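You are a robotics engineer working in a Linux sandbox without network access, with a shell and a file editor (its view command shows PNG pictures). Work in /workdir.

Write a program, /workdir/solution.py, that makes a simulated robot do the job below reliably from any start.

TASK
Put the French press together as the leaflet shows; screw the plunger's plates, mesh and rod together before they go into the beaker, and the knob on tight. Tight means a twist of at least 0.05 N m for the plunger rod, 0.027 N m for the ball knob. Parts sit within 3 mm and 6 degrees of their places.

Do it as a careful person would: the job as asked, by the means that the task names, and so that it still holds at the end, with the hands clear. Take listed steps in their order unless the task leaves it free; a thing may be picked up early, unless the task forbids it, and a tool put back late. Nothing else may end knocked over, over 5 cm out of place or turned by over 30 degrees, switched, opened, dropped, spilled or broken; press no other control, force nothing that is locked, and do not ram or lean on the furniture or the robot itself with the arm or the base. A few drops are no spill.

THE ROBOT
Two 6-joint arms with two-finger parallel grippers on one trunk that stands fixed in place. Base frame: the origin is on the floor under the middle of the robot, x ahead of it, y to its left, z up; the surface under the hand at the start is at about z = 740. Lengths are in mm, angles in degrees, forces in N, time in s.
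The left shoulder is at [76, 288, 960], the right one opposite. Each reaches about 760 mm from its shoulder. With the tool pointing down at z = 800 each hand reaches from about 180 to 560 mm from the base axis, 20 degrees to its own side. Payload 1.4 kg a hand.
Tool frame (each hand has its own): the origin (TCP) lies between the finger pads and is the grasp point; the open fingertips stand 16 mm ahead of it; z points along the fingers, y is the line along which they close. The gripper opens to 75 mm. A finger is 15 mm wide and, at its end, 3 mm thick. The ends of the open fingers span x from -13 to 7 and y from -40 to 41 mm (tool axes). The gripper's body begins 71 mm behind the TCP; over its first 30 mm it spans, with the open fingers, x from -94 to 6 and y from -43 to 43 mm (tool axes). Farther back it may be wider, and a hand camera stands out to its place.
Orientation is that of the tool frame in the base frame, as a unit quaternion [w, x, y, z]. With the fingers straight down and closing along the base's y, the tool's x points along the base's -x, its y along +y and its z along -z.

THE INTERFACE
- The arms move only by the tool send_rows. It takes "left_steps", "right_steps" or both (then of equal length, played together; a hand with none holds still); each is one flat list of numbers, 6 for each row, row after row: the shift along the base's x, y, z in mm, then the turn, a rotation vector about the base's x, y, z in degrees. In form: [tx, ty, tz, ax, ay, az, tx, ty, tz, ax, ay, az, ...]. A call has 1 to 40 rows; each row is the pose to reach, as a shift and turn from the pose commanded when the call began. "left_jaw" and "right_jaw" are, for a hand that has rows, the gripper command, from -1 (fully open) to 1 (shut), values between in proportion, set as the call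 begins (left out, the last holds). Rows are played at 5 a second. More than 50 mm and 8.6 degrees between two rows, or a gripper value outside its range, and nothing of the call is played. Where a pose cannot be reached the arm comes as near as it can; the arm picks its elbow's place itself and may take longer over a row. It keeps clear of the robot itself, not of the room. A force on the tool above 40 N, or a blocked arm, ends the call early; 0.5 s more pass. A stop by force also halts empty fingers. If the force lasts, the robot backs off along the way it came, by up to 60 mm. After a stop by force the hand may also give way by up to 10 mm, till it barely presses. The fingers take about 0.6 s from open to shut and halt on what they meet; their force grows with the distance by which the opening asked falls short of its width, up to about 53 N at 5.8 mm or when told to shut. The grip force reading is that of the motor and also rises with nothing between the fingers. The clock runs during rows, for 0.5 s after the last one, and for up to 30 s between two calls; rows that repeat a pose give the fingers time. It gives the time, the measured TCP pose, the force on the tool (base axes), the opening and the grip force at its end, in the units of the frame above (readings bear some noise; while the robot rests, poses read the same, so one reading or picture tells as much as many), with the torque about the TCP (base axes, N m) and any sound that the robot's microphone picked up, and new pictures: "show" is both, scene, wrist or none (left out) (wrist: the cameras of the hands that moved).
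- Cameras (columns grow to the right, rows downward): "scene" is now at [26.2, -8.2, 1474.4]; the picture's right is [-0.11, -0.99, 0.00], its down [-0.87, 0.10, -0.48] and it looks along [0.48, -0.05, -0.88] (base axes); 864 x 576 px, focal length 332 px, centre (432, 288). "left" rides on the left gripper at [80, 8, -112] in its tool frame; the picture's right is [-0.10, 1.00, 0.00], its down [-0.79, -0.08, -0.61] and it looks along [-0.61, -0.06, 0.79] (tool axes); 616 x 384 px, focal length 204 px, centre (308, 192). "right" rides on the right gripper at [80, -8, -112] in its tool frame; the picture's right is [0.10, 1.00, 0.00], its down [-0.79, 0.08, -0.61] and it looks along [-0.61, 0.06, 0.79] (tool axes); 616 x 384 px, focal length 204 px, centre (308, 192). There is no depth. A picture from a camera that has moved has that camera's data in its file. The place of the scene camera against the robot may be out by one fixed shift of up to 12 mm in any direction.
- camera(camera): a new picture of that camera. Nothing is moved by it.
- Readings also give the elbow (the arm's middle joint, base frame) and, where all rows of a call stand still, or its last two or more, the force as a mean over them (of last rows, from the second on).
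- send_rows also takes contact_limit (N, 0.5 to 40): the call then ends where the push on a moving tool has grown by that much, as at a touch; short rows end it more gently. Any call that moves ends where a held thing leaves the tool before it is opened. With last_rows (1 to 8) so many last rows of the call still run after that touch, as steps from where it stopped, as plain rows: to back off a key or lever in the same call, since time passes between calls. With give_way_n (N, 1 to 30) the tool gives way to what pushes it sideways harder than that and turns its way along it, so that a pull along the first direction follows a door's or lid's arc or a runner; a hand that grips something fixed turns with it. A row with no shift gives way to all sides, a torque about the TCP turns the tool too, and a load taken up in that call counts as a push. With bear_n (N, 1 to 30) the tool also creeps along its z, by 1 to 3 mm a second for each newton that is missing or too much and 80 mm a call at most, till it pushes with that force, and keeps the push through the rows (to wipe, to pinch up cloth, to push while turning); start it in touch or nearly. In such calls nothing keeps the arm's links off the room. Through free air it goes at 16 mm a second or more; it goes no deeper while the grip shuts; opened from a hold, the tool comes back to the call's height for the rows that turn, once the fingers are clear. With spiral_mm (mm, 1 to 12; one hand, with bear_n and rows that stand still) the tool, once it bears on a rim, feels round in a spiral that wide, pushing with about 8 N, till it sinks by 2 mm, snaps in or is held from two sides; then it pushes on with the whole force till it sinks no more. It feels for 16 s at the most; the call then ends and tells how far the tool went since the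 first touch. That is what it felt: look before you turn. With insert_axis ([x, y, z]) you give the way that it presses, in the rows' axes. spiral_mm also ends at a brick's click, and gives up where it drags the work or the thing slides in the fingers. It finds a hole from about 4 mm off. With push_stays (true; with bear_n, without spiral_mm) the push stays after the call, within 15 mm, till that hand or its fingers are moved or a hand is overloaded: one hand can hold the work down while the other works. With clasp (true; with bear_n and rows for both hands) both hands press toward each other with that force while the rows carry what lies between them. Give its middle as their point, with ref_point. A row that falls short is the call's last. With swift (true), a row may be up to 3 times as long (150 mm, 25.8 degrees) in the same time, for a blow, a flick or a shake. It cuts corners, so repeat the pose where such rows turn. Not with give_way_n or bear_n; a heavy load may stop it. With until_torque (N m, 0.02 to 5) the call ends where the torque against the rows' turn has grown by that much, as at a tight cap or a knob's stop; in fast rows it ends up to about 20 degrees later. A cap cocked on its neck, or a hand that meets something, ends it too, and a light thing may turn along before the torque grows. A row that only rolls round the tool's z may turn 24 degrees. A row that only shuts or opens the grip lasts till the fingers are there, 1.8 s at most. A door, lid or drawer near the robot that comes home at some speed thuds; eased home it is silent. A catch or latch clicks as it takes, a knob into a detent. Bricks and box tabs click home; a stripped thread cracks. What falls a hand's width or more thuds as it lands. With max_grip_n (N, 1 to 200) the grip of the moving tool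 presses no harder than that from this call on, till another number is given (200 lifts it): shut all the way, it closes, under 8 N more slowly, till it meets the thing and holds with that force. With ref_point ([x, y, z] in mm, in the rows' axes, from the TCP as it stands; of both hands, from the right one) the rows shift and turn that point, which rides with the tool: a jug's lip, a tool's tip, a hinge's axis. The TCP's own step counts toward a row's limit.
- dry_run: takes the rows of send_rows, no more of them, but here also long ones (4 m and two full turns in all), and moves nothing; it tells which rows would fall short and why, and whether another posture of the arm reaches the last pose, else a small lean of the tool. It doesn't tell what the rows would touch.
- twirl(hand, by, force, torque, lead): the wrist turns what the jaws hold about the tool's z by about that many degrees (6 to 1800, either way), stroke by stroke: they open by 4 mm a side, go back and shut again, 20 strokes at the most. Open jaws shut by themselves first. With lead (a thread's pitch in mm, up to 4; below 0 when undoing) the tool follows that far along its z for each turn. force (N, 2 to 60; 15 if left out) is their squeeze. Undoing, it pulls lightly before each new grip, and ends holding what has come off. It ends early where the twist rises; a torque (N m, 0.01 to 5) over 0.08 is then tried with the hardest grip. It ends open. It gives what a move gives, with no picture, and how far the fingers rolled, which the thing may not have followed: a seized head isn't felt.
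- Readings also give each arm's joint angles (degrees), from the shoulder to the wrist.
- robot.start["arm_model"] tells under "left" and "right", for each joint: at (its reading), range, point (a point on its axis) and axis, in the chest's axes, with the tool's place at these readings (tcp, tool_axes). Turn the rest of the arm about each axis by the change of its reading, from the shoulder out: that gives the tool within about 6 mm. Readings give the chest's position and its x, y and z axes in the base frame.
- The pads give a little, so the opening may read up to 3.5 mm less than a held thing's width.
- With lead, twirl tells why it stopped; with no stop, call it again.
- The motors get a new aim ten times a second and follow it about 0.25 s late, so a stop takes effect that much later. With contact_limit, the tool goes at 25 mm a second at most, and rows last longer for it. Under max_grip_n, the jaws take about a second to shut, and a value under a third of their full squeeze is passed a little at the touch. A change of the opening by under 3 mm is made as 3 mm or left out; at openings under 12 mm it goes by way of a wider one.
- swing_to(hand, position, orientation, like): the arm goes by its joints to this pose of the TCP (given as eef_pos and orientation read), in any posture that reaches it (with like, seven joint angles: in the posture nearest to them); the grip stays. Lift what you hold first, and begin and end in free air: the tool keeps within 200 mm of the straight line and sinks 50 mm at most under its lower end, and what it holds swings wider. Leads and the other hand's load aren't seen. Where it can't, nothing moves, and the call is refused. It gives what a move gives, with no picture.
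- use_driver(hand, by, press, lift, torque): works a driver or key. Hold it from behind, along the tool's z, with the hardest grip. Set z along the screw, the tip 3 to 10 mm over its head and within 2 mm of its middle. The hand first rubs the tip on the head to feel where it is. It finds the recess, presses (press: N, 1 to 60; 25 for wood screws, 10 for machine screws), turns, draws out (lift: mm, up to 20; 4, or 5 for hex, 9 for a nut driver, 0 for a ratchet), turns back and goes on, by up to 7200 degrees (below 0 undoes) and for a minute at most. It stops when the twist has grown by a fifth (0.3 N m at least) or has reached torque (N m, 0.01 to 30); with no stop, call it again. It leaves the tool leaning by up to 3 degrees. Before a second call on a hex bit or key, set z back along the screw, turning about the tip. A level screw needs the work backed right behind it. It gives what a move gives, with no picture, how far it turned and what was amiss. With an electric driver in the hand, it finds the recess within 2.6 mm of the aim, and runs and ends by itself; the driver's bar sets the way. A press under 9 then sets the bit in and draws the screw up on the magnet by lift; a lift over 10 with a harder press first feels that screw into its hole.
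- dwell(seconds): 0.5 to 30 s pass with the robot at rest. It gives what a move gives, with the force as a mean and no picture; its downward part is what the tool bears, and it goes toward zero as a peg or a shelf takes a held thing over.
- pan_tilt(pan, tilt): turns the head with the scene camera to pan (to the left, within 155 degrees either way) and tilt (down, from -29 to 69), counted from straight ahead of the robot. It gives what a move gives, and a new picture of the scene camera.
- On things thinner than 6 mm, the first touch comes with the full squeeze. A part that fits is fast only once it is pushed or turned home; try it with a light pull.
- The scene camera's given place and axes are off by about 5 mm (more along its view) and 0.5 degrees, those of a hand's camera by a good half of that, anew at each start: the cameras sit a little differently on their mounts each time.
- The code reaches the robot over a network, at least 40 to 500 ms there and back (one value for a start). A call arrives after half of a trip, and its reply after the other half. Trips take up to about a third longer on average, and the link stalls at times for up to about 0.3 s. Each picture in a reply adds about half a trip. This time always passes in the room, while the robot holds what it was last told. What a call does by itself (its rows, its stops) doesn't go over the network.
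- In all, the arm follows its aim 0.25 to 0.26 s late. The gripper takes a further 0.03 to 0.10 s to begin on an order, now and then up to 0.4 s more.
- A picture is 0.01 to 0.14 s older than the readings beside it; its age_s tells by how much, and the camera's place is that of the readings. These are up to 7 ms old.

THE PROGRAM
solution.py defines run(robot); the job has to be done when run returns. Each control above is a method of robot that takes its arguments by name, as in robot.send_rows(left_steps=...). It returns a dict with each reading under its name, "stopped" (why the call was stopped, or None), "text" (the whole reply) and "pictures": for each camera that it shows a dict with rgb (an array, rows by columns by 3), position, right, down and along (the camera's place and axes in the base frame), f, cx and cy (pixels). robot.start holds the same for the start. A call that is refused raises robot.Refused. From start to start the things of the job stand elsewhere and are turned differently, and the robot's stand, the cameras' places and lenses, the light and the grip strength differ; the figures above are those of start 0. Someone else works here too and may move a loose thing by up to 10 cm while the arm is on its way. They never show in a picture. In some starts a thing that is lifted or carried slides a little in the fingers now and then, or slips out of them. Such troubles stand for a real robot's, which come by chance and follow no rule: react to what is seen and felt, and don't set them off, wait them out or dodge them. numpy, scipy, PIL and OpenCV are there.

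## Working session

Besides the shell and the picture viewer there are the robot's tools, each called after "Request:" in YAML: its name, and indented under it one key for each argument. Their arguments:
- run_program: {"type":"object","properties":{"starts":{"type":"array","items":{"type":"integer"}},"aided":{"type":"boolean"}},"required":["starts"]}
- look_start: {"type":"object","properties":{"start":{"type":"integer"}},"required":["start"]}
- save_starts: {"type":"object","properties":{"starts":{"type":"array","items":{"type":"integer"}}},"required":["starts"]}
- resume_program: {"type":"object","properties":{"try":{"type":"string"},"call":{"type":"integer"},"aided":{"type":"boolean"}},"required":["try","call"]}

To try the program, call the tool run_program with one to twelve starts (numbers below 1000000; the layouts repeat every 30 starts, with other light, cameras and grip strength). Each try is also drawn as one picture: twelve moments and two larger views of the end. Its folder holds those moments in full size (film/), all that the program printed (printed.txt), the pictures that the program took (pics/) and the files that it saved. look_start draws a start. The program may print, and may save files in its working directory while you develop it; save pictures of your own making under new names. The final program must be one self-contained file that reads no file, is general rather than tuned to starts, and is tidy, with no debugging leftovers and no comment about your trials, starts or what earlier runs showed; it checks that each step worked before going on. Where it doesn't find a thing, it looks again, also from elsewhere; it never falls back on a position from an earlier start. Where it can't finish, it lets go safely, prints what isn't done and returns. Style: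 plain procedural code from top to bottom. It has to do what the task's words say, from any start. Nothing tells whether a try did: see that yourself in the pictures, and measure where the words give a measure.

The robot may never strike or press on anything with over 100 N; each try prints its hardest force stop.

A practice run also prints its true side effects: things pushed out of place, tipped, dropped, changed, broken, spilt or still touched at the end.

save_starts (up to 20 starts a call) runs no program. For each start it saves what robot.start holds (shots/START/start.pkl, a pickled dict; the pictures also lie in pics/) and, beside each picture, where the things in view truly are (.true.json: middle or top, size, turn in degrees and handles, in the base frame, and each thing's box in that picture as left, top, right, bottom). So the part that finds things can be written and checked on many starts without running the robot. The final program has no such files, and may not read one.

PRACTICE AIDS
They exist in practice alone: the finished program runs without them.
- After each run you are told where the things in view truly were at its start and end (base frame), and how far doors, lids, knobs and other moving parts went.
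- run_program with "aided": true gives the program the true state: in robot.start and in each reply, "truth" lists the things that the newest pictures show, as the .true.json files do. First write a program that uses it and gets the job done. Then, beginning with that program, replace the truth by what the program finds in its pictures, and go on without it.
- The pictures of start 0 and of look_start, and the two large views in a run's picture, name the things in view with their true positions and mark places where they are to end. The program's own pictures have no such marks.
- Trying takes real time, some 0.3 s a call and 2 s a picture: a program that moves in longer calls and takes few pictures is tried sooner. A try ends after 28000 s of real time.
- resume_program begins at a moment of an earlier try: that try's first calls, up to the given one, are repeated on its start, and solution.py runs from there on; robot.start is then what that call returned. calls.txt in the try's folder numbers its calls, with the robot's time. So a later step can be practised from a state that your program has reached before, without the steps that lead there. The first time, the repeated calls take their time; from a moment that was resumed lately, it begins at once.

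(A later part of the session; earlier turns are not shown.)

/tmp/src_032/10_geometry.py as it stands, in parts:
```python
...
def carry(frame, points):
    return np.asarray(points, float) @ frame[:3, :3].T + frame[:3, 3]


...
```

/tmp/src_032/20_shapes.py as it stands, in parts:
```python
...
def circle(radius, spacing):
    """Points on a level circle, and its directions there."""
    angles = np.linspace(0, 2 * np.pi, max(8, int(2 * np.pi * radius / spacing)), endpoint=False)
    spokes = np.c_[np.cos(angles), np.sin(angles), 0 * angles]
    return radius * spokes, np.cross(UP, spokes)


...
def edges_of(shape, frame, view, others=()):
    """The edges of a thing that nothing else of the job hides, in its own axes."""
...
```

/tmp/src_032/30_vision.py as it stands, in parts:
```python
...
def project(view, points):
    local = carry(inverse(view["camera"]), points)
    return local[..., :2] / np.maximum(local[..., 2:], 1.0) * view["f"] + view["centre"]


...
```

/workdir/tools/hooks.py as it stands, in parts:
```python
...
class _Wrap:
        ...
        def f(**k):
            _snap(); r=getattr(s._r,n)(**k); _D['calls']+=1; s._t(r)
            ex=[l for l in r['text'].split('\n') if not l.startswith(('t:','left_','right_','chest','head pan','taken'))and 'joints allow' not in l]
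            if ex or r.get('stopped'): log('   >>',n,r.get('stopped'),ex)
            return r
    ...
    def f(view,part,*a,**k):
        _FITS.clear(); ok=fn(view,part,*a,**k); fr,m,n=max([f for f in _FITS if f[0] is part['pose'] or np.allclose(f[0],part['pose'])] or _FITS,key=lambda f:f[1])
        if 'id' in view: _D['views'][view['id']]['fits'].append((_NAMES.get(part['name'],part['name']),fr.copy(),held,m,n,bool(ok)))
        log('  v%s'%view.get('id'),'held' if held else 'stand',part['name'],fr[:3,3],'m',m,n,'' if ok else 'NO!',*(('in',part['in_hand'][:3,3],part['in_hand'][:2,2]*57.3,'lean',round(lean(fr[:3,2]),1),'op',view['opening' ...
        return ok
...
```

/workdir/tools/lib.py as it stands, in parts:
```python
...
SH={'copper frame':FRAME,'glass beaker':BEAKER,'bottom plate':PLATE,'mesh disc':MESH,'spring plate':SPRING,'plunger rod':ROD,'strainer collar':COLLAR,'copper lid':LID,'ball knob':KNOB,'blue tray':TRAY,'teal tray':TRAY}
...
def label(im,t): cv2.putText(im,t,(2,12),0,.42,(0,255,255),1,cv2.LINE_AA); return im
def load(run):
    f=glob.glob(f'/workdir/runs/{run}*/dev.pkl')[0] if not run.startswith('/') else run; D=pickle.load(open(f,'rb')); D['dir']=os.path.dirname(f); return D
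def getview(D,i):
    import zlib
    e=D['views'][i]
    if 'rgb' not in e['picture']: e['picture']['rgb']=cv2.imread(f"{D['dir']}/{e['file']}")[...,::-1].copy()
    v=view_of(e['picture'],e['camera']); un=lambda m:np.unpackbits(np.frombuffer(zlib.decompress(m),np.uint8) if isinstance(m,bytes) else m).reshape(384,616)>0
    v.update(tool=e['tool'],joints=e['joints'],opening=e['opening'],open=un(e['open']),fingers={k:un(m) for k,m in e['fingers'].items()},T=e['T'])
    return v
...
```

Request:
run_program:
  starts: [132,133,134,135,136,137,138,139,140,148,154,161]
  aided: true

```text
start 132: the program ran to its end; ended at 1479 s after 677 calls; force stops 0; side effects: none; picture: runs/037_start132/film.png
truly, at the start (base frame, mm): copper frame middle [477.0, -176.0, 789.0], turned -55.0 degrees; glass beaker middle [442.0, -436.0, 806.0], turned -89.0 degrees; bottom plate middle [405.0, 140.0, 759.0], turned -90.0 degrees; mesh disc middle [495.0, 140.0, 757.0], turned -90.0 degrees; spring plate middle [495.0, 50.0, 759.0], turned -90.0 degrees; strainer collar middle [440.0, -340.0, 756.0], turned -89.0 degrees; copper lid middle [346.0, -438.0, 757.0], turned -89.0 degrees; plunger rod middle [405.0, 50.0, 821.0], turned -90.0 degrees; ball knob middle [344.0, -342.0, 757.0], turned -89.0 degrees; teal tray middle [393.0, -389.0, 747.0], turned -89.0 degrees; blue tray middle [450.0, 95.0, 752.0], turned -90.0 degrees
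truly, at the end (base frame, mm): copper frame middle [317.0, -47.0, 789.0], turned -31.0 degrees; glass beaker middle [298.0, -37.0, 812.0], turned -26.0 degrees; bottom plate middle [297.0, -37.0, 769.0], turned -77.0 degrees; mesh disc middle [297.0, -37.0, 765.0], turned -17.0 degrees; spring plate middle [297.0, -37.0, 769.0], turned -28.0 degrees; strainer collar middle [297.0, -37.0, 871.0], turned -31.0 degrees; copper lid middle [297.0, -36.0, 890.0], turned 1.0 degrees; plunger rod middle [297.0, -37.0, 849.0], turned -88.0 degrees; ball knob middle [297.0, -37.0, 930.0], turned -117.0 degrees; teal tray middle [393.0, -389.0, 747.0], turned -89.0 degrees; red napkin middle [411.0, -726.0, 756.0], its own corners [[376.0, -699.0, 741.0], [423.0, -647.0, 752.0], [509.0, -695.0, 766.0], [349.0, -822.0, 741.0]], 32% lying open
The French press is together.

start 133: the program ran to its end; ended at 1294 s after 686 calls; force stops 0; side effects: none; picture: runs/037_start133/film.png
truly, at the start (base frame, mm): copper frame middle [494.0, -155.0, 789.0], turned 144.0 degrees; glass beaker middle [530.0, -409.0, 806.0], turned -95.0 degrees; bottom plate middle [440.0, 186.0, 759.0], turned -89.0 degrees; mesh disc middle [530.0, 187.0, 757.0], turned -89.0 degrees; spring plate middle [531.0, 97.0, 759.0], turned -89.0 degrees; strainer collar middle [538.0, -314.0, 756.0], turned -95.0 degrees; copper lid middle [434.0, -401.0, 757.0], turned -95.0 degrees; plunger rod middle [441.0, 96.0, 821.0], turned -89.0 degrees; ball knob middle [442.0, -306.0, 757.0], turned -95.0 degrees; red napkin middle [461.0, -676.0, 756.0], its own corners [[426.0, -649.0, 741.0], [473.0, -597.0, 752.0], [559.0, -645.0, 766.0], [399.0, -772.0, 741.0]], 32%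 lying open; teal tray middle [486.0, -358.0, 747.0], turned -95.0 degrees; blue tray middle [486.0, 142.0, 752.0], turned -89.0 degrees
truly, at the end (base frame, mm): copper frame middle [329.0, -22.0, 789.0], turned 172.0 degrees; glass beaker middle [350.0, -25.0, 812.0], turned -44.0 degrees; bottom plate middle [349.0, -26.0, 769.0], turned -77.0 degrees; mesh disc middle [349.0, -25.0, 765.0], turned -12.0 degrees; spring plate middle [349.0, -26.0, 769.0], turned -25.0 degrees; strainer collar middle [349.0, -25.0, 871.0], turned -47.0 degrees; copper lid middle [348.0, -26.0, 890.0], turned -8.0 degrees; plunger rod middle [349.0, -26.0, 849.0], turned -84.0 degrees; ball knob middle [349.0, -26.0, 930.0], turned -144.0 degrees; teal tray middle [486.0, -358.0, 747.0], turned -95.0 degrees; red napkin middle [461.0, -676.0, 756.0], its own corners [[426.0, -649.0, 741.0], [473.0, -597.0, 752.0], [559.0, -645.0, 766.0], [399.0, -772.0, 741.0]], 32% lying open
The French press is together.

start 134: the program ran to its end; ended at 1244 s after 631 calls; force stops 0; side effects: none; picture: runs/037_start134/film.png
truly, at the start (base frame, mm): copper frame middle [501.0, 11.0, 789.0], turned 39.0 degrees; glass beaker middle [502.0, -250.0, 806.0], turned -90.0 degrees; bottom plate middle [405.0, 340.0, 759.0], turned -90.0 degrees; mesh disc middle [495.0, 340.0, 757.0], turned -90.0 degrees; spring plate middle [495.0, 250.0, 759.0], turned -90.0 degrees; strainer collar middle [502.0, -154.0, 756.0], turned -90.0 degrees; copper lid middle [406.0, -250.0, 757.0], turned -90.0 degrees; plunger rod middle [405.0, 250.0, 821.0], turned -90.0 degrees; ball knob middle [406.0, -154.0, 757.0], turned -90.0 degrees; red napkin middle [411.0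, -526.0, 756.0], its own corners [[376.0, -499.0, 741.0], [423.0, -447.0, 752.0], [509.0, -494.0, 766.0], [349.0, -621.0, 741.0]], 32% lying open; blue tray middle [450.0, 295.0, 752.0], turned -90.0 degrees; teal tray middle [454.0, -202.0, 747.0], turned -90.0 degrees
truly, at the end (base frame, mm): copper frame middle [313.0, -11.0, 789.0], turned 57.0 degrees; glass beaker middle [301.0, -29.0, 812.0], turned -54.0 degrees; bottom plate middle [301.0, -29.0, 769.0], turned -103.0 degrees; mesh disc middle [300.0, -30.0, 765.0], turned -101.0 degrees; spring plate middle [300.0, -29.0, 769.0], turned -45.0 degrees; strainer collar middle [300.0, -30.0, 871.0], turned -56.0 degrees; copper lid middle [300.0, -29.0, 890.0], turned -22.0 degrees; plunger rod middle [301.0, -29.0, 849.0], turned -109.0 degrees; ball knob middle [301.0, -29.0, 930.0], turned -161.0 degrees; red napkin middle [411.0, -526.0, 756.0], its own corners [[376.0, -499.0, 741.0], [423.0, -447.0, 752.0], [509.0, -494.0, 766.0], [349.0, -621.0, 741.0]], 32% lying open; blue tray middle [450.0, 296.0, 752.0], turned -90.0 degrees; teal tray middle [454.0, -202.0, 747.0], turned -90.0 degrees
The French press is together.

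start 135: the program ran to its end; ended at 1370 s after 698 calls; force stops 0; side effects: none; picture: runs/037_start135/film.png
truly, at the start (base frame, mm): copper frame middle [442.0, -36.0, 789.0], turned -109.0 degrees; glass beaker middle [543.0, -340.0, 806.0], turned -92.0 degrees; bottom plate middle [405.0, 240.0, 759.0], turned -90.0 degrees; mesh disc middle [495.0, 240.0, 757.0], turned -90.0 degrees; spring plate middle [495.0, 150.0, 759.0], turned -90.0 degrees; strainer collar middle [547.0, -244.0, 756.0], turned -92.0 degrees; copper lid middle [447.0, -337.0, 757.0], turned -92.0 degrees; plunger rod middle [405.0, 150.0, 821.0], turned -90.0 degrees; ball knob middle [451.0, -241.0, 757.0], turned -92.0 degrees; red napkin middle [411.0, -626.0, 756.0], its own corners [[376.0, -599.0, 741.0], [423.0, -547.0, 752.0], [509.0, -594.0, 766.0], [349.0, -721.0, 741.0]], 32% lying open; teal tray middle [497.0, -291.0, 747.0], turned -92.0 degrees; blue tray middle [450.0, 195.0, 752.0], turned -90.0 degrees
truly, at the end (base frame, mm): copper frame middle [301.0, -50.0, 789.0], turned -98.0 degrees; glass beaker middle [304.0, -29.0, 812.0], turned -45.0 degrees; mesh disc middle [303.0, -30.0, 765.0], turned -113.0 degrees; spring plate middle [303.0, -30.0, 769.0], turned -73.0 degrees; strainer collar middle [303.0, -29.0, 871.0], turned -59.0 degrees; copper lid middle [302.0, -30.0, 890.0], turned -38.0 degrees; plunger rod middle [302.0, -31.0, 849.0], turned -118.0 degrees; ball knob middle [302.0, -31.0, 930.0], turned -150.0 degrees; red napkin middle [411.0, -626.0, 756.0], its own corners [[376.0, -599.0, 741.0], [423.0, -547.0, 752.0], [509.0, -594.0, 766.0], [349.0, -721.0, 741.0]], 32% lying open; teal tray middle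 [497.0, -291.0, 747.0], turned -92.0 degrees; blue tray middle [450.0, 195.0, 752.0], turned -90.0 degrees
The French press is together.

start 136: the program ran to its end; ended at 1351 s after 631 calls; force stops 0; side effects: none; picture: runs/037_start136/film.png
truly, at the start (base frame, mm): copper frame middle [568.0, 74.0, 789.0], turned 113.0 degrees; glass beaker middle [569.0, -238.0, 806.0], turned -92.0 degrees; bottom plate middle [475.0, 342.0, 759.0], turned -92.0 degrees; mesh disc middle [565.0, 339.0, 757.0], turned -92.0 degrees; spring plate middle [562.0, 249.0, 759.0], turned -92.0 degrees; strainer collar middle [572.0, -143.0, 756.0], turned -92.0 degrees; copper lid middle [473.0, -235.0, 757.0], turned -92.0 degrees; plunger rod middle [472.0, 252.0, 821.0], turned -92.0 degrees; ball knob middle [476.0, -140.0, 757.0], turned -92.0 degrees; red napkin middle [461.0, -526.0, 756.0], its own corners [[426.0, -499.0, 741.0], [473.0, -447.0, 752.0], [559.0, -495.0, 766.0], [399.0, -622.0, 741.0]], 32% lying open; blue tray middle [519.0, 295.0, 752.0], turned -92.0 degrees; teal tray middle [522.0, -189.0, 747.0], turned -92.0 degrees
truly, at the end (base frame, mm): copper frame middle [340.0, -3.0, 789.0], turned 94.0 degrees; glass beaker middle [341.0, -25.0, 812.0], turned -60.0 degrees; bottom plate middle [341.0, -26.0, 769.0], turned -86.0 degrees; mesh disc middle [341.0, -26.0, 765.0], turned -7.0 degrees; spring plate middle [341.0, -26.0, 769.0], turned -11.0 degrees; strainer collar middle [341.0, -26.0, 871.0], turned -68.0 degrees; copper lid middle [340.0, -26.0, 890.0], turned -39.0 degrees; plunger rod middle [341.0, -26.0, 849.0], turned -93.0 degrees; ball knob middle [341.0, -26.0, 930.0], turned -157.0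 degrees; red napkin middle [461.0, -526.0, 756.0], its own corners [[426.0, -499.0, 741.0], [473.0, -447.0, 752.0], [559.0, -495.0, 766.0], [399.0, -622.0, 741.0]], 32% lying open; blue tray middle [517.0, 295.0, 752.0], turned -92.0 degrees; teal tray middle [522.0, -189.0, 747.0], turned -92.0 degrees
The French press is together.

start 137: the program ran to its end; ended at 1363 s after 606 calls; force stops 0; side effects: none; picture: runs/037_start137/film.png
truly, at the start (base frame, mm): copper frame middle [489.0, 40.0, 789.0], turned -93.0 degrees; glass beaker middle [525.0, -308.0, 806.0], turned -99.0 degrees; bottom plate middle [353.0, 288.0, 759.0], turned -88.0 degrees; mesh disc middle [443.0, 291.0, 757.0], turned -88.0 degrees; spring plate middle [445.0, 201.0, 759.0], turned -88.0 degrees; strainer collar middle [541.0, -213.0, 756.0], turned -99.0 degrees; copper lid middle [430.0, -292.0, 757.0], turned -99.0 degrees; plunger rod middle [355.0, 198.0, 821.0], turned -88.0 degrees; ball knob middle [446.0, -198.0, 757.0], turned -99.0 degrees; blue tray middle [399.0, 244.0, 752.0], turned -88.0 degrees; red napkin middle [411.0, -576.0, 756.0], its own corners [[376.0, -549.0, 741.0], [423.0, -497.0, 752.0], [509.0, -545.0, 766.0], [349.0, -672.0, 741.0]], 32% lying open; teal tray middle [486.0, -253.0, 747.0], turned -99.0 degrees
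truly, at the end (base frame, mm): copper frame middle [290.0, -34.0, 789.0], turned -122.0 degrees; glass beaker middle [301.0, -16.0, 812.0], turned -56.0 degrees; mesh disc middle [301.0, -18.0, 765.0], turned -36.0 degrees; spring plate middle [300.0, -17.0, 769.0], turned 13.0 degrees; strainer collar middle [300.0, -16.0, 871.0], turned -40.0 degrees; copper lid middle [301.0, -17.0, 890.0], turned -8.0 degrees; plunger rod middle [300.0, -17.0, 849.0], turned -40.0 degrees; ball knob middle [300.0, -17.0, 930.0], turned -158.0 degrees; red napkin middle [411.0, -576.0, 756.0], its own corners [[376.0, -549.0, 741.0], [423.0, -497.0, 752.0], [509.0, -545.0, 766.0], [349.0, -672.0, 741.0]], 32% lying open; blue tray middle [398.0, 245.0, 752.0], turned -88.0 degrees; teal tray middle [486.0, -253.0, 747.0], turned -99.0 degrees
The French press is together.

start 138: the program ran to its end; ended at 1258 s after 678 calls; force stops 0; side effects: none; picture: runs/037_start138/film.png
truly, at the start (base frame, mm): copper frame middle [521.0, -35.0, 789.0], turned -149.0 degrees; glass beaker middle [490.0, -360.0, 806.0], turned -97.0 degrees; bottom plate middle [405.0, 240.0, 759.0], turned -90.0 degrees; mesh disc middle [495.0, 240.0, 757.0], turned -90.0 degrees; spring plate middle [495.0, 150.0, 759.0], turned -90.0 degrees; strainer collar middle [502.0, -265.0, 756.0], turned -97.0 degrees; copper lid middle [395.0, -349.0, 757.0], turned -97.0 degrees; plunger rod middle [405.0, 150.0, 821.0], turned -90.0 degrees; ball knob middle [406.0, -254.0, 757.0], turned -97.0 degrees; teal tray middle [448.0, -307.0, 747.0], turned -97.0 degrees; blue tray middle [450.0, 195.0, 752.0], turned -90.0 degrees
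truly, at the end (base frame, mm): copper frame middle [280.0, -42.0, 789.0], turned -138.0 degrees; glass beaker middle [295.0, -29.0, 812.0], turned -47.0 degrees; mesh disc middle [295.0, -30.0, 765.0], turned -83.0 degrees; spring plate middle [295.0, -30.0, 769.0], turned -42.0 degrees; strainer collar middle [295.0, -29.0, 871.0], turned -53.0 degrees; copper lid middle [295.0, -30.0, 890.0], turned -21.0 degrees; plunger rod middle [295.0, -30.0, 849.0], turned -90.0 degrees; ball knob middle [295.0, -30.0, 930.0], turned -148.0 degrees; red napkin middle [411.0, -626.0, 756.0], its own corners [[376.0, -599.0, 741.0], [423.0, -547.0, 752.0], [509.0, -595.0, 766.0], [349.0, -722.0, 741.0]], 32% lying open; teal tray middle [448.0, -307.0, 747.0], turned -97.0 degrees; blue tray middle [446.0, 195.0, 752.0], turned -89.0 degrees
The French press is together.

start 139: the program ran to its end; ended at 1050 s after 826 calls; force stops 0; side effects: none; picture: runs/037_start139/film.png
truly, at the start (base frame, mm): copper frame middle [510.0, -84.0, 789.0], turned -75.0 degrees; glass beaker middle [575.0, -362.0, 806.0], turned -97.0 degrees; bottom plate middle [455.0, 240.0, 759.0], turned -90.0 degrees; mesh disc middle [545.0, 240.0, 757.0], turned -90.0 degrees; spring plate middle [545.0, 150.0, 759.0], turned -90.0 degrees; strainer collar middle [587.0, -266.0, 756.0], turned -97.0 degrees; copper lid middle [480.0, -350.0, 757.0], turned -97.0 degrees; plunger rod middle [455.0, 150.0, 821.0], turned -90.0 degrees; ball knob middle [492.0, -254.0, 757.0], turned -97.0 degrees; red napkin middle [461.0, -626.0, 756.0], its own corners [[426.0, -599.0, 741.0], [473.0, -547.0, 752.0], [559.0, -594.0, 766.0], [399.0, -721.0, 741.0]], 32%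 lying open; blue tray middle [500.0, 195.0, 752.0], turned -90.0 degrees; teal tray middle [533.0, -308.0, 747.0], turned -97.0 degrees
truly, at the end (base frame, mm): copper frame middle [349.0, -45.0, 789.0], turned -61.0 degrees; glass beaker middle [339.0, -27.0, 812.0], turned -46.0 degrees; bottom plate middle [458.0, 241.0, 759.0], turned -90.0 degrees; mesh disc middle [459.0, 241.0, 755.0], turned -104.0 degrees; spring plate middle [459.0, 241.0, 759.0], turned -51.0 degrees; strainer collar middle [587.0, -266.0, 756.0], turned -97.0 degrees; copper lid middle [480.0, -350.0, 757.0], turned -97.0 degrees; plunger rod middle [338.0, 314.0, 817.0], turned -75.0 degrees; ball knob middle [492.0, -254.0, 757.0], turned -97.0 degrees; red napkin middle [461.0, -626.0, 756.0], its own corners [[426.0, -599.0, 741.0], [473.0, -547.0, 752.0], [559.0, -594.0, 766.0], [399.0, -721.0, 741.0]], 32% lying open; teal tray middle [533.0, -308.0, 747.0], turned -97.0 degrees; blue tray middle [500.0, 195.0, 752.0], turned -90.0 degrees
the rod doesn't meet its thread
the rod doesn't meet its thread
the rod doesn't meet its thread
the rod doesn't meet its thread
Not done: the rod on the stud; screwing the rod tight; the plunger in the beaker; the collar in the beaker; the lid on the collar; the knob on the rod; screwing the knob tight

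start 140: the program ran to its end; ended at 1408 s after 831 calls; force stops 0; side effects: none; picture: runs/037_start140/film.png
truly, at the start (base frame, mm): copper frame middle [529.0, -41.0, 789.0], turned 22.0 degrees; glass beaker middle [512.0, -311.0, 806.0], turned -98.0 degrees; bottom plate middle [416.0, 292.0, 759.0], turned -92.0 degrees; mesh disc middle [506.0, 288.0, 757.0], turned -92.0 degrees; spring plate middle [502.0, 198.0, 759.0], turned -92.0 degrees; strainer collar middle [525.0, -216.0, 756.0], turned -98.0 degrees; copper lid middle [417.0, -299.0, 757.0], turned -98.0 degrees; plunger rod middle [412.0, 202.0, 821.0], turned -92.0 degrees; ball knob middle [430.0, -203.0, 757.0], turned -98.0 degrees; red napkin middle [411.0, -576.0, 756.0], its own corners [[376.0, -549.0, 741.0], [423.0, -497.0, 752.0], [509.0, -544.0, 766.0], [349.0, -671.0, 741.0]], 32% lying open; blue tray middle [459.0, 245.0, 752.0], turned -92.0 degrees; teal tray middle [471.0, -257.0, 747.0], turned -98.0 degrees
truly, at the end (base frame, mm): copper frame middle [309.0, -17.0, 789.0], turned 32.0 degrees; glass beaker middle [291.0, -29.0, 812.0], turned -53.0 degrees; mesh disc middle [290.0, -30.0, 765.0], turned -125.0 degrees; spring plate middle [290.0, -29.0, 769.0], turned -85.0 degrees; strainer collar middle [290.0, -29.0, 871.0], turned -64.0 degrees; copper lid middle [290.0, -30.0, 890.0], turned -60.0 degrees; plunger rod middle [290.0, -29.0, 849.0], turned -131.0 degrees; ball knob middle [290.0, -29.0, 930.0], turned -164.0 degrees; red napkin middle [411.0, -576.0, 756.0], its own corners [[376.0, -549.0, 741.0], [423.0, -497.0, 752.0], [509.0, -544.0, 766.0], [349.0, -671.0, 741.0]], 32% lying open; teal tray middle [471.0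, -257.0, 747.0], turned -98.0 degrees; blue tray middle [458.0, 245.0, 752.0], turned -93.0 degrees
The French press is together.

start 148: the program ran to its end; ended at 1544 s after 693 calls; force stops 0; side effects: none; picture: runs/037_start148/film.png
truly, at the start (base frame, mm): copper frame middle [578.0, -28.0, 789.0], turned -58.0 degrees; glass beaker middle [589.0, -285.0, 806.0], turned -86.0 degrees; bottom plate middle [473.0, 290.0, 759.0], turned -90.0 degrees; mesh disc middle [563.0, 290.0, 757.0], turned -90.0 degrees; spring plate middle [563.0, 200.0, 759.0], turned -90.0 degrees; strainer collar middle [583.0, -189.0, 756.0], turned -86.0 degrees; copper lid middle [493.0, -291.0, 757.0], turned -86.0 degrees; plunger rod middle [473.0, 200.0, 821.0], turned -90.0 degrees; ball knob middle [487.0, -195.0, 757.0], turned -86.0 degrees; red napkin middle [511.0, -576.0, 756.0], its own corners [[476.0, -549.0, 741.0], [523.0, -497.0, 752.0], [609.0, -545.0, 766.0], [449.0, -672.0, 741.0]], 32% lying open; blue tray middle [518.0, 245.0, 752.0], turned -90.0 degrees; teal tray middle [538.0, -240.0, 747.0], turned -86.0 degrees
truly, at the end (base frame, mm): copper frame middle [371.0, -58.0, 789.0], turned -66.0 degrees; glass beaker middle [362.0, -40.0, 812.0], turned -55.0 degrees; bottom plate middle [361.0, -40.0, 769.0], turned -104.0 degrees; mesh disc middle [361.0, -40.0, 765.0], turned -58.0 degrees; spring plate middle [361.0, -40.0, 769.0], turned -48.0 degrees; strainer collar middle [361.0, -39.0, 871.0], turned -58.0 degrees; copper lid middle [361.0, -40.0, 890.0], turned -15.0 degrees; plunger rod middle [361.0, -40.0, 849.0], turned -112.0 degrees; ball knob middle [361.0, -40.0, 930.0], turned -162.0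 degrees; red napkin middle [511.0, -576.0, 756.0], its own corners [[476.0, -549.0, 741.0], [523.0, -497.0, 752.0], [609.0, -545.0, 766.0], [449.0, -672.0, 741.0]], 32% lying open; blue tray middle [516.0, 246.0, 752.0], turned -90.0 degrees; teal tray middle [538.0, -240.0, 747.0], turned -86.0 degrees
The French press is together.

start 154: the program ran to its end; ended at 1327 s after 679 calls; force stops 0; side effects: none; picture: runs/037_start154/film.png
truly, at the start (base frame, mm): copper frame middle [570.0, 16.0, 789.0], turned -14.0 degrees; glass beaker middle [576.0, -262.0, 806.0], turned -98.0 degrees; bottom plate middle [432.0, 341.0, 759.0], turned -90.0 degrees; mesh disc middle [522.0, 342.0, 757.0], turned -90.0 degrees; spring plate middle [522.0, 252.0, 759.0], turned -90.0 degrees; strainer collar middle [590.0, -167.0, 756.0], turned -98.0 degrees; copper lid middle [481.0, -248.0, 757.0], turned -98.0 degrees; plunger rod middle [432.0, 251.0, 821.0], turned -90.0 degrees; ball knob middle [495.0, -153.0, 757.0], turned -98.0 degrees; red napkin middle [461.0, -526.0, 756.0], its own corners [[426.0, -499.0, 741.0], [473.0, -447.0, 752.0], [559.0, -495.0, 766.0], [399.0, -622.0, 741.0]], 32% lying open; blue tray middle [477.0, 296.0, 752.0], turned -90.0 degrees; teal tray middle [536.0, -207.0, 747.0], turned -98.0 degrees
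truly, at the end (base frame, mm): copper frame middle [366.0, -22.0, 789.0], turned -7.0 degrees; glass beaker middle [345.0, -20.0, 812.0], turned -66.0 degrees; bottom plate middle [344.0, -21.0, 769.0], turned -125.0 degrees; mesh disc middle [344.0, -21.0, 765.0], turned -124.0 degrees; spring plate middle [344.0, -21.0, 769.0], turned -79.0 degrees; strainer collar middle [344.0, -20.0, 871.0], turned -70.0 degrees; copper lid middle [343.0, -20.0, 890.0], turned -63.0 degrees; plunger rod middle [344.0, -21.0, 849.0], turned -133.0 degrees; ball knob middle [344.0, -21.0, 930.0], turned -164.0 degrees; red napkin middle [461.0, -526.0, 756.0], its own corners [[426.0, -499.0, 741.0], [473.0, -447.0, 752.0], [559.0, -495.0, 766.0], [399.0, -622.0, 741.0]], 32% lying open; blue tray middle [476.0, 297.0, 752.0], turned -90.0 degrees; teal tray middle [536.0, -207.0, 747.0], turned -98.0 degrees
The French press is together.

start 161: the program ran to its end; ended at 1420 s after 639 calls; force stops 0; side effects: none; picture: runs/037_start161/film.png
truly, at the start (base frame, mm): copper frame middle [606.0, -9.0, 789.0], turned -118.0 degrees; glass beaker middle [598.0, -303.0, 806.0], turned -90.0 degrees; bottom plate middle [492.0, 289.0, 759.0], turned -88.0 degrees; mesh disc middle [582.0, 291.0, 757.0], turned -88.0 degrees; spring plate middle [585.0, 201.0, 759.0], turned -88.0 degrees; strainer collar middle [598.0, -207.0, 756.0], turned -90.0 degrees; copper lid middle [502.0, -303.0, 757.0], turned -90.0 degrees; plunger rod middle [495.0, 199.0, 821.0], turned -88.0 degrees; ball knob middle [502.0, -207.0, 757.0], turned -90.0 degrees; red napkin middle [511.0, -576.0, 756.0], its own corners [[476.0, -549.0, 741.0], [523.0, -497.0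, 752.0], [609.0, -544.0, 766.0], [449.0, -671.0, 741.0]], 32% lying open; teal tray middle [550.0, -255.0, 747.0], turned -90.0 degrees; blue tray middle [538.0, 245.0, 752.0], turned -88.0 degrees
truly, at the end (base frame, mm): copper frame middle [364.0, -25.0, 789.0], turned -146.0 degrees; glass beaker middle [381.0, -14.0, 812.0], turned -58.0 degrees; mesh disc middle [380.0, -15.0, 765.0], turned -20.0 degrees; spring plate middle [381.0, -14.0, 769.0], turned -26.0 degrees; strainer collar middle [380.0, -14.0, 871.0], turned -60.0 degrees; copper lid middle [380.0, -14.0, 890.0], turned -37.0 degrees; plunger rod middle [380.0, -14.0, 849.0], turned -104.0 degrees; ball knob middle [380.0, -14.0, 930.0], turned -157.0 degrees; red napkin middle [511.0, -576.0, 756.0], its own corners [[476.0, -549.0, 741.0], [523.0, -497.0, 752.0], [609.0, -544.0, 766.0], [449.0, -671.0, 741.0]], 32% lying open; teal tray middle [550.0, -255.0, 747.0], turned -90.0 degrees; blue tray middle [538.0, 245.0, 752.0], turned -88.0 degrees
The French press is together.
```

```bash
cd /workdir; tools/T 037; grep -n "SET_ROD\|take rod\|STACK_SPRING" runs/037_start139/log.txt | head
```

```text
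132: rod:3 | R 6>-5r13>-10r6>-12r5 kno:3 | K -16>-28r10>-28r4>-29r4
133: rod:3 | R 4>-1r5>-4r6>-7r4 kno:3 | K -49>-60r11>-59r4>-60r4
134: S-fra rod:4 | R 3>1r4>-3r4>-5r4 kno:3 | K -39>-52r14>-52r4>-52r4
135: rod:3 | R 19>2r14>-3r5>-7r5 kno:3 | K -19>-32r15>-31r4>-32r4
136: rod:3 | R 6>-1r6>-4r5>-6r4 kno:3 | K -50>-64r13>-63r4>-64r4
137: rod:3 | R -1>-7r7>-10r8>-12r13 kno:3 | K -105>-118r11>-118r4>-118r3
138: rod:3 | R 5>-4r8>-7r5>-8r4 rod:2 kno:3 | K -41>-57r13>-57r4>-58r4
139: mes:2 S-spr spr:4 rod:4 !set_rod rod:5 !set_rod rod:5 !set_rod rod:6 !set_rod 
140: mes:12 rod:3 | R 16>1r14>-2r6>-4r10 kno:3 | K -17>-32F>-33r4>-33r4
148: rod:3 | R 7>-1r7>-6r5>-8r4 kno:3 | K -36>-50r13>-50r4>-50r4
154: rod:3 | R 16>0r13>-4r12>-9r5 kno:3 | K -18>-31r12>-31r4>-31r4
161: rod:3 | R 5>-3r7>-7r5>-9r5 kno:3 | K -38>-52r13>-52r4>-53r4
143:[255 410] STACK_SPRING_PLATE  
150:[263 424] take rod  
195:[366 538] take rod  
257:[526 714] take rod  
309:[659 861] take rod  
```

```bash
cd /workdir; W=200 tools/L 037_start139 70 215
```

```text
[141 279] best_stance pitch 3 twist 15
[142 281] v45 held mesh [484.8 237.9 795.9] m 0.46 79 NO! in [0.4 0. 8.4] [-3. -0.1] lean 0.9 op 48.4 | 485 245 791 t1 y-103
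[142 281] v45 stand bottom plate [457.9 233.8 744.] m 0.79 174 y 29 dz -1.4 | 455 240 744 t0 y-90
[144 284] v46 held mesh [456.5 234.2 784.] m 0.45 79 NO! in [0.4 0. 8.4] [-3. -0.1] lean 0.4 op 48.4 | 455 242 779 t1 y-104
[144 284] v46 stand bottom plate [460.7 232.6 744.] m 0.57 73 y 28 dz -0.9 | 455 240 744 t0 y-90
[147 287] v47 held mesh [460.3 232.5 779.3] m 0.5 79 in [0.4 0. 8.5] [-3. -0.1] lean 0.4 op 48.4 | 459 240 775 t1 y-104
[147 287] v47 stand bottom plate [460.3 233. 744.] m 0.58 77 y 31 dz -0.8 | 455 240 744 t0 y-90
[149 290] feel_down bottom plate 33.41 
[150 290] v48 held mesh [460.7 232.7 777.3] m 0.49 79 in [0.4 -0. 8.5] [-3.1 -0.1] lean 0.4 op 48.4 | 459 240 774 t1 y-104
[150 290] v48 stand bottom plate [460.2 233.3 744.] m 0.59 72 y 31 dz -2.6 | 455 240 744 t0 y-90
[152 292] v49 held mesh [462.3 233.2 776.6] m 0.8 77 in [-1.4 -0.1 10.3] [-3.2 -0.1] lean 0.7 op 48.4 | 459 240 774 t1 y-104
[152 292] v49 stand bottom plate [460.7 233.7 744.] m 0.59 79 y 30 dz -1.9 | 455 240 744 t0 y-90
[157 297] v50 held mesh [458.3 234.1 778.7] m 0.83 77 in [-1.4 -0.1 10.3] [-3.2 -0.2] lean 0.9 op 48.4 | 454 240 776 t1 y-104
[157 297] v50 stand bottom plate [461.1 233.8 744.] m 0.65 66 y 29 dz -1.7 | 455 240 744 t0 y-90
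[160 299] v51 held mesh [459.9 234.4 779.5] m 0.78 77 in [-1.4 -0.1 10.3] [-3.2 -0.2] lean 0.6 op 48.4 | 456 240 777 t1 y-104
[160 299] v51 stand bottom plate [460.9 234.3 744.] m 0.58 70 y 29 dz -1.2 | 455 240 744 t0 y-90
[168 309] feel_down bottom plate 20.62 
[168 309] thread_on bottom plate 9.38 
[171 314] let_go 
[171 314] sits mesh bottom plate True 
[171 314] v52 stand mesh [461.9 235.4 754.] m 0.85 72 y -20 dz 2.5 | 456 241 754 t0 y-104
[171 314] STACK_MESH 
[171 314] best_stance pitch 6 twist -15
[172 318] v53 stand spring plate [542.9 142.2 756.] m 0.94 89 y 53 dz -3.3 | 545 150 756 t0 y-90
[173 320] v54 stand spring plate [541.8 143.3 756.] m 0.78 91 y 53 dz -4 | 545 150 756 t0 y-90
[179 326] v55 stand spring plate [540.6 144. 756.] m 0.65 92 y 53 dz -5 | 545 150 756 t0 y-90
[180 329] v56 held spring plate [541. 144.4 756.] m 0.7 92 in [3.1 -0.1 13.2] [-6.1 0.3] lean 0 op 50.4 | 545 151 756 t1 y-90
[182 332] v57 held spring plate [539. 144.4 785.8] m 0.71 92 in [3.2 -0.1 13.6] [-6.3 0.3] lean 0.6 op 50.4 | 543 151 785 t1 y-90
[182 332] take spring plate 
[182 332] best_stance pitch 6 twist 15
[183 335] v58 held spring plate [490.6 238.1 796.6] m 0.75 92 in [3.2 -0.1 13.7] [-6.3 0.3] lean 0.4 op 50.4 | 489 243 794 t0 y-52
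[183 335] v58 stand mesh [460.2 236.5 754.] m 0.92 85 y -20 dz 0.5 | 456 241 754 t0 y-104
[185 337] v59 held spring plate [460.8 236.8 786.1] m 0.67 92 in [3.2 -0.1 13.7] [-6.2 0.3] lean 0.2 op 50.4 | 458 244 783 t0 y-51
[185 337] v59 stand mesh [462. 233.8 754.] m 0.85 44 y -20 dz 2.2 | 456 241 754 t0 y-104
[190 342] v60 held spring plate [461.1 233.8 778.6] m 0.65 92 in [3.2 -0.1 13.5] [-6.3 0.3] lean 0.3 op 50.4 | 458 241 775 t1 y-51
[190 342] v60 stand mesh [462.1 234. 754.] m 0.9 40 y -20 dz 1.1 | 456 241 754 t0 y-104
[193 345] v61 held spring plate [461.9 233.9 778.] m 0.65 92 in [3.2 -0.1 13.7] [-6.2 0.3] lean 0.3 op 50.4 | 459 241 775 t1 y-51
[193 345] v61 stand mesh [462.2 234. 754.] m 0.86 45 y -20 dz 2.1 | 456 241 754 t0 y-104
[199 352] feel_down mesh 20.5 
[200 352] v62 held spring plate [462.3 233.7 774.5] m 0.42 92 NO! in [3.2 -0.1 13.7] [-6.2 0.3] lean 0.3 op 50.4 | 459 241 772 t3 y-51
[200 352] v62 stand mesh [462. 233.9 754.] m 0.88 41 y -20 dz 0.1 | 456 241 754 t0 y-104
[202 354] v63 SLIDE spring plate [3.2 -0.1 13.7] [3.6 -0.1 13.6] [-13.6 0.3]
[202 354] v63 held spring plate [462.4 234. 775.7] m 0.82 92 in [3.6 -0.1 13.6] [-13.4 0.3] lean 7 op 50.4 | 459 241 772 t3 y-51
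[202 354] v63 stand mesh [462.2 234.2 754.] m 0.9 42 y -20 dz 0.1 | 456 241 754 t0 y-104
[208 360] v64 held spring plate [458.4 234.7 776.4] m 0.79 92 in [3.6 -0.1 13.6] [-13.7 0.3] lean 0.7 op 50.4 | 454 242 772 t2 y-51
[208 360] v64 stand mesh [464.4 234.3 754.] m 0.76 40 y -20 dz 2.3 | 456 241 754 t0 y-104
[213 366] v65 held spring plate [462.3 234.3 779.] m 0.85 92 in [3.6 -0.1 13.6] [-13.7 0.3] lean 0.9 op 50.4 | 458 241 775 t2 y-51
[213 366] v65 stand mesh [464. 234.4 754.] m 0.71 47 y -20 dz 1.9 | 456 241 754 t0 y-104
[216 369] feel_down mesh 22.33 
[217 369] v66 held spring plate [463. 234.8 776.5] m 0.86 92 in [3.6 -0.1 13.5] [-13.7 0.3] lean 0.9 op 50.4 | 459 241 773 t2 y-51
[217 369] v66 stand mesh [463.4 234.6 754.] m 0.89 50 y -20 dz 0.9 | 456 241 754 t0 y-104
[219 371] v67 held spring plate [463.2 234.6 777.3] m 0.82 92 in [3.6 -0.1 13.5] [-13.7 0.3] lean 0.9 op 50.4 | 459 242 773 t2 y-51
[219 371] v67 stand mesh [464.2 234.4 754.] m 0.93 47 y -20 dz 1.5 | 456 241 754 t0 y-104
[221 373] v68 held spring plate [464.9 234.6 779.4] m 0.85 92 in [3.6 -0.1 13.5] [-13.7 0.3] lean 0.8 op 50.4 | 461 241 775 t2 y-51
[221 373] v68 stand mesh [463.6 234.7 754.] m 0.89 46 y -20 dz 1.2 | 456 241 754 t0 y-104
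[224 377] feel_down mesh 22.2 
[225 377] v69 held spring plate [464.8 235.4 776.4] m 0.81 92 in [3.6 -0.1 13.5] [-13.7 0.3] lean 0.9 op 50.4 | 461 241 773 t2 y-51
[225 377] v69 stand mesh [463.2 235.3 754.] m 0.86 48 y -20 dz 0.6 | 456 241 754 t0 y-104
[227 378] v70 held spring plate [465.1 234.8 777.1] m 0.84 92 in [3.6 -0.1 13.5] [-13.8 0.3] lean 0.9 op 50.4 | 461 241 773 t2 y-51
[227 378] v70 stand mesh [463.8 234.7 754.] m 0.85 49 y -20 dz 1.2 | 456 241 754 t0 y-104
[231 382] v71 held spring plate [461.2 234.6 779.5] m 0.78 92 in [3.6 -0.1 13.5] [-13.8 0.3] lean 1 op 50.4 | 457 242 775 t2 y-51
[231 382] v71 stand mesh [464.5 233.7 754.] m 0.81 46 y -20 dz 1.8 | 456 241 754 t0 y-104
[236 387] v72 held spring plate [462.3 233.2 780.3] m 0.83 92 in [3.6 -0.1 13.5] [-13.8 0.3] lean 0.9 op 50.4 | 458 241 776 t2 y-51
[236 387] v72 stand mesh [463.7 233.4 754.] m 0.74 45 y -20 dz 2 | 456 241 754 t0 y-104
[240 391] v73 held spring plate [461.2 233.2 779.3] m 0.82 92 in [3.6 -0.1 13.5] [-13.8 0.3] lean 1 op 50.4 | 457 241 775 t2 y-51
[240 391] v73 stand mesh [464.2 233. 754.] m 0.96 45 y -20 dz 1 | 456 241 754 t0 y-104
[245 396] v74 held spring plate [461.1 232.8 778.8] m 0.83 92 in [3.6 -0.1 13.5] [-13.8 0.3] lean 0.9 op 50.4 | 457 241 775 t2 y-51
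[245 396] v74 stand mesh [463.8 233.8 754.] m 0.79 46 y -20 dz 1.2 | 456 241 754 t0 y-104
[252 405] feel_down mesh 10 
[252 405] thread_on mesh 10 
[255 410] let_go 
[255 410] sits spring plate mesh True 
[255 410] v75 stand spring plate [465.5 234.1 756.] m 0.98 84 y 128 dz 0.5 | 457 241 756 t0 y-51
[255 410] STACK_SPRING_PLATE 
[255 410] best_stance pitch 0 twist 0
[256 413] v76 stand rod [453.4 143.2 744.] m 0.61 82 y 0 dz 0.2 | 455 150 744 t0 y-90
[257 415] v77 stand rod [455.7 141.7 744.] m 0.64 96 y 0 dz -0.9 | 455 150 744 t0 y-90
[260 418] v78 stand rod [456.7 140.3 744.] m 0.56 104 y 0 dz 2.1 | 455 150 744 t0 y-90
[261 420] v79 held rod [456.3 140. 744.] m 0.66 64 in [-3.1 -1. 123.8] [-0.1 0.3] lean 0 op 4.6 | 455 150 744 t0 y-90
[263 424] v80 held rod [455.8 140.7 796.5] m 0.7 55 in [-3.3 -0.7 123.6] [-0. 0.1] lean 0.2 op 4.6 | 457 148 796 t0 y-90
[263 424] take rod 
[263 424] best_stance pitch 0 twist 0
[264 427] v81 held rod [499. 229.1 818.7] m 0.72 55 in [-3.1 -0.6 123.5] [-0.1 0.1] lean 2.7 op 4.6 | 497 233 819 t3 y-78
[264 427] v81 stand spring plate [453.8 237.9 756.] m 0.98 82 y 129 dz -1.5 | 457 241 756 t0 y-51
[266 430] v82 held rod [451.8 237.9 783.] m 0.48 55 in [-2.9 -0.4 123.6] [-0.2 0.] lean 0.5 op 4.6 | 450 242 781 t0 y-78
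[266 430] v82 stand spring plate [450.8 238.2 756.] m 0.55 71 y 129 dz 0.7 | 457 241 756 t0 y-51
[268 431] v83 held rod [452.2 242.2 781.] m 0.64 55 in [-3.4 -1.1 123.6] [0. 0.3] lean 0.3 op 4.6 | 449 246 779 t0 y-78
[268 431] v83 stand spring plate [450.8 238.7 756.] m 0.56 69 y 129 dz 0.3 | 457 241 756 t0 y-51
[272 435] v84 held rod [451.2 244.1 780.5] m 0.54 55 in [-3.3 -0.8 123.7] [-0. 0.2] lean 0.4 op 4.6 | 449 248 778 t0 y-78
[272 435] v84 stand spring plate [451.1 238.2 756.] m 0.56 66 y 128 dz 0.5 | 457 241 756 t0 y-51
[277 440] v85 held rod [453.3 243.1 782.3] m 0.56 55 in [-3.2 -1. 123.7] [-0.1 0.3] lean 0.1 op 4.6 | 450 248 780 t0 y-78
[277 440] v85 stand spring plate [450.6 237.6 756.] m 0.55 69 y 129 dz 0.2 | 457 241 756 t0 y-51
[282 445] v86 held rod [452.9 242.6 782.1] m 0.58 55 in [-3.2 -1. 123.7] [-0.1 0.3] lean 0.1 op 4.6 | 450 248 780 t0 y-78
[282 445] v86 stand spring plate [450.1 236.6 756.] m 0.55 68 y 131 dz 0 | 457 241 756 t0 y-51
[295 461] feel_down spring plate 10.21 
[297 462] v87 held rod [453.8 238.6 784.1] m 0.56 55 in [-3.4 -1.1 123.5] [0. 0.3] lean 0.3 op 4.6 | 451 245 782 t0 y-78
[297 462] v87 stand spring plate [449.9 236.4 756.] m 0.54 70 y 130 dz 0.4 | 457 241 756 t0 y-51
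[302 467] v88 held rod [450. 231.2 781.9] m 0.64 55 in [-3.6 -0.8 123.4] [0.1 0.2] lean 0 op 4.6 | 447 237 780 t0 y-78
[302 467] v88 stand spring plate [446.6 235.8 756.] m 0.51 72 y 146 dz -0.2 | 457 241 756 t0 y-51
[307 473] v89 held rod [446.1 230.9 781.7] m 0.5 55 in [-3.1 -0.7 123.6] [-0.1 0.1] lean 0.4 op 4.6 | 443 237 779 t0 y-78
[307 473] v89 stand spring plate [447.9 238.7 756.] m 0.46 69 y 146 dz 0.4 | 457 241 756 t0 y-51
[311 477] v90 held rod [446.9 232.7 781.6] m 0.48 55 in [-3.1 -1.1 123.7] [-0.1 0.3] lean 0.3 op 4.6 | 444 237 779 t0 y-78
[311 477] v90 stand spring plate [448.6 241. 756.] m 0.5 69 y 148 dz -0.3 | 457 241 756 t0 y-51
[313 478] v91 held rod [448.2 236. 781.7] m 0.51 55 in [-3.3 -0.2 123.6] [-0. -0.1] lean 0.3 op 4.6 | 445 240 779 t0 y-78
[313 478] v91 stand spring plate [451.5 238.5 756.] m 0.49 66 y 162 dz 0.4 | 457 241 756 t0 y-51
[323 490] feel_down spring plate 19.07 
[325 492] v92 held rod [453.8 237.3 783.8] m 0.55 55 in [-3.5 -1.6 123.8] [0.1 0.6] lean 0.5 op 4.6 | 451 242 782 t0 y-78
[325 492] v92 stand spring plate [450.2 238.3 756.] m 0.47 72 y 164 dz 0.6 | 457 241 756 t0 y-51
[328 495] v93 held rod [455.5 237.6 781.3] m 0.52 55 in [-3.2 -1.5 123.7] [-0.1 0.5] lean 0.4 op 4.6 | 453 243 780 t0 y-78
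[328 495] v93 stand spring plate [450. 238.4 756.] m 0.52 73 y 165 dz 0.5 | 457 241 756 t0 y-51
[334 502] feel_down spring plate 18.7 
[336 504] v94 held rod [452.2 239.2 781.5] m 0.61 55 in [-3.1 -0.5 123.5] [-0.1 0.1] lean 0.3 op 4.6 | 450 243 779 t0 y-79
[336 504] v94 stand spring plate [450.6 238. 756.] m 0.6 72 y 164 dz 0.2 | 457 241 756 t0 y-51
[339 507] v95 held rod [450.8 237.9 780.] m 0.57 55 in [-3.2 -0.7 123.7] [-0.1 0.2] lean 0.4 op 4.6 | 448 244 778 t0 y-79
[339 507] v95 stand spring plate [451. 236.8 756.] m 0.62 69 y 164 dz 0.5 | 457 241 756 t0 y-51
[343 511] v96 held rod [451.7 236.6 780.5] m 0.52 55 in [-3.1 -0.6 123.6] [-0.1 0.1] lean 0.3 op 4.6 | 450 243 779 t0 y-79
[343 511] v96 stand spring plate [447.2 235.8 756.] m 0.52 73 y 179 dz 0.5 | 457 241 756 t0 y-51
[348 516] v97 held rod [447. 236.2 780.4] m 0.66 55 in [-3.4 -0.3 123.5] [0. -0.] lean 0.4 op 4.6 | 444 242 778 t0 y-79
[348 516] v97 stand spring plate [447. 237.2 756.] m 0.5 70 y -173 dz 0.1 | 457 241 756 t0 y-51
[352 520] v98 held rod [447.5 236.7 779.3] m 0.65 55 in [-3.3 -0.4 123.5] [-0. -0.] lean 0.4 op 4.6 | 444 242 777 t0 y-79
[352 520] v98 stand spring plate [450.5 237.2 756.] m 0.53 66 y -155 dz -0.1 | 457 241 756 t0 y-51
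[362 532] feel_down spring plate 8.46 
[362 532] thread_on spring plate 10.43 
[362 532] !!! set_rod Mishap("the rod doesn't meet its thread") 
[366 538] RECOVER False 
[366 538] take rod 
[366 538] best_stance pitch 0 twist 0
[367 540] v99 held rod [478.2 233.4 816.2] m 0.67 55 in [-3.2 -0.6 123.5] [-0.1 0.1] lean 0.1 op 4.6 | 480 238 816 t0 y-79
[367 540] v99 stand spring plate [453.5 236.5 756.] m 0.96 86 y -125 dz -1.2 | 457 241 756 t0 y-51
[369 542] v100 held rod [451. 236.6 781.4] m 0.61 55 in [-3.2 -1. 123.7] [-0. 0.3] lean 0.5 op 4.6 | 449 242 779 t0 y-79
[369 542] v100 stand spring plate [451. 236.9 756.] m 0.49 68 y -123 dz 0.8 | 457 241 756 t0 y-51
[372 545] v101 held rod [451.7 241.7 781.] m 0.56 55 in [-3.3 -1. 123.5] [0. 0.3] lean 0.4 op 4.6 | 449 246 779 t0 y-79
[372 545] v101 stand spring plate [448.3 238.6 756.] m 0.55 72 y -112 dz 0.1 | 457 241 756 t0 y-51
[375 548] v102 held rod [449.2 243.8 781.4] m 0.66 55 in [-3.2 -0.6 123.6] [-0.1 0.1] lean 0.4 op 4.6 | 447 248 779 t0 y-79
[375 548] v102 stand spring plate [451.1 238.1 756.] m 0.51 61 y -86 dz 0.6 | 457 241 756 t0 y-51
[379 552] v103 held rod [451.9 243.1 782.] m 0.57 55 in [-3.2 -0.8 123.7] [-0.1 0.2] lean 0.1 op 4.6 | 449 248 780 t0 y-79
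[379 552] v103 stand spring plate [447.7 237.6 756.] m 0.48 70 y -74 dz 0.5 | 457 241 756 t0 y-51
[384 557] v104 held rod [449.4 242.4 780.9] m 0.62 54 in [-2.7 -1.4 124.1] [-0.3 0.5] lean 0.5 op 4.6 | 447 248 779 t0 y-80
[384 557] v104 stand spring plate [445.3 235.8 756.] m 0.47 71 y -63 dz 0 | 457 241 756 t0 y-51
[397 572] feel_down spring plate 9.7 
[399 574] v105 held rod [453.9 237.3 784.7] m 0.53 55 in [-3.2 -1. 123.6] [-0.1 0.3] lean 0.3 op 4.6 | 451 244 783 t0 y-81
[399 574] v105 stand spring plate [445.9 235.8 756.] m 0.52 74 y -34 dz 0.1 | 457 241 756 t0 y-51
[404 580] v106 held rod [446.7 229.3 782.4] m 0.5 55 in [-3.2 -1.8 123.4] [-0.1 0.6] lean 0.4 op 4.6 | 444 237 780 t0 y-81
[404 580] v106 stand spring plate [446.3 234.7 756.] m 0.44 70 y -27 dz -0.5 | 457 241 756 t0 y-51
[409 585] v107 held rod [446. 229.4 782.7] m 0.59 55 in [-2.8 -1.6 122.5] [-0.2 0.5] lean 0.4 op 4.6 | 444 237 779 t0 y-81
[409 585] v107 stand spring plate [447.8 238.9 756.] m 0.53 69 y 2 dz 0.3 | 457 241 756 t0 y-51
```

```bash
cd /workdir; cat tools/show.py; grep -n "cal \|fit_arm\|touch_table" runs/037_start139/log.txt; python3 tools/show.py 037_start139 160 81 82 83 86 88 91
```

```text
exec(open('/workdir/tools/lib.py').read())
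D=load(sys.argv[1]); size=int(sys.argv[2]); ims=[]
for a in sys.argv[3:]:
    raw=a.endswith('r'); i=int(a.rstrip('r')); v=getview(D,i); fits={f[0]:f[1] for f in D["views"][i]["fits"]}
    if raw or not fits:
        im=np.ascontiguousarray(np.asarray(D['views'][i]['picture']['rgb'])[::-1,::-1,::-1]); im=cv2.resize(im,None,fx=size/400,fy=size/400,interpolation=cv2.INTER_CUBIC)
    else:
        it=[(SH[n],p) for n,p in fits.items()]
        im=overlay(v,[(s,p,[o for o in it if o[1] is not p]) for s,p in it],size=size,pad=14)
    ims.append(label(im,a))
cv2.imwrite('/workdir/view/a.png',sheet(ims))
1:[4 9] fit_arm [-0.3  0.2 -0.1  4.1 -0.9  1.7] [ 9.7 -0.9  3.4] [array([ 532. , -313.2]), array([499.9, 191.6])] []
2:[8 20] fit_arm [-0.7  4.9 -7.8  9.7 -1.4  0.4] [ 35.5  -3.8 -11.1] [array([ 525.2, -322.8]), array([501.1, 186.5])] []
3:[8 20] cal left [-0.7  4.9 -7.8  9.7 -1.4  0.4] [1.4 0.1 0.8] 5
8:[10 43] fit_arm [-0.5 -0.6 -0.4 -0.5 -0.2  2.8] [-2.1 -3.6 -0.4] [array([ 531.8, -312.5]), array([500.5, 191.6])] []
9:[14 55] fit_arm [-0.1 -0.4 -0.6  0.2 -0.2  3.2] [11.6 -2.9 -4.3] [array([ 532.7, -309.4]), array([501.9, 196.3])] []
10:[14 55] cal right [-0.1 -0.4 -0.6  0.2 -0.2  3.2] [-0.3  3.7 -1.1] 5
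16:[26 88] touch_table [386.4  17.9 741.3]
17:[36 102] touch_table [ 298.3 -115.9  740.2]
18:[36 102] fit_arm [-0.1  0.2 -0.7 -0.1 -0.2  3.2] [13.6 -2.6 -2.9] [array([ 533., -309.]), array([501.7, 196.4])] [np.float64(740.1), np.float64(739.9)]
19:[48 127] touch_table [336.1 -60.6 734. ]
20:[59 143] touch_table [304.4 123.4 735.8]
21:[59 143] fit_arm [-0.8  3.8 -7.4  9.6 -1.3  0.5] [15.7 -4.2 -5. ] [array([ 526.3, -324.7]), array([500.2, 187.2])] [np.float64(739.9), np.float64(740.0)]
```

View /workdir/view/a.png

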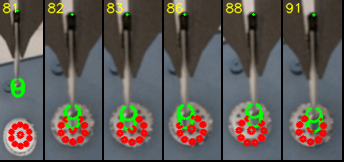

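```bash
cd /workdir; cat > /tmp/z.py <<'E'
exec(open('/workdir/tools/lib.py').read())
D=load(sys.argv[1]); ims=[]
for a in sys.argv[2:]:
    i=int(a); v=getview(D,i); fits={f[0]:f[1] for f in D["views"][i]["fits"]}
    n=[k for k in fits if k not in ('plunger rod',)][-1]
    c=project(v,carry(fits[n],[0,0,5])).round().astype(int); h=32; S=7
    im=np.asarray(D['views'][i]['picture']['rgb'])[c[1]-h:c[1]+h,c[0]-h:c[0]+h,::-1]
    im=cv2.resize(im,None,fx=S,fy=S,interpolation=cv2.INTER_CUBIC); ov=im.copy()
    it=[(SH[k],p) for k,p in fits.items()]
    for (s,p),col in zip(it,[(0,255,0),(0,0,255)]):
        pts,_=edges_of(s,p,v,[o for o in it if o[1] is not p])
        for q in (project(v,carry(p,pts))-(c-h)+0.5)*S: cv2.circle(ov,tuple(int(x) for x in q),2,col,-1)
    ims.append(label(np.ascontiguousarray(np.vstack([im[::-1,::-1],ov[::-1,::-1]])),a))
cv2.imwrite('/workdir/view/a.png',np.hstack(ims))
E
python3 /tmp/z.py 037_start139 81 82 86 88
```

```text
(no output)
```

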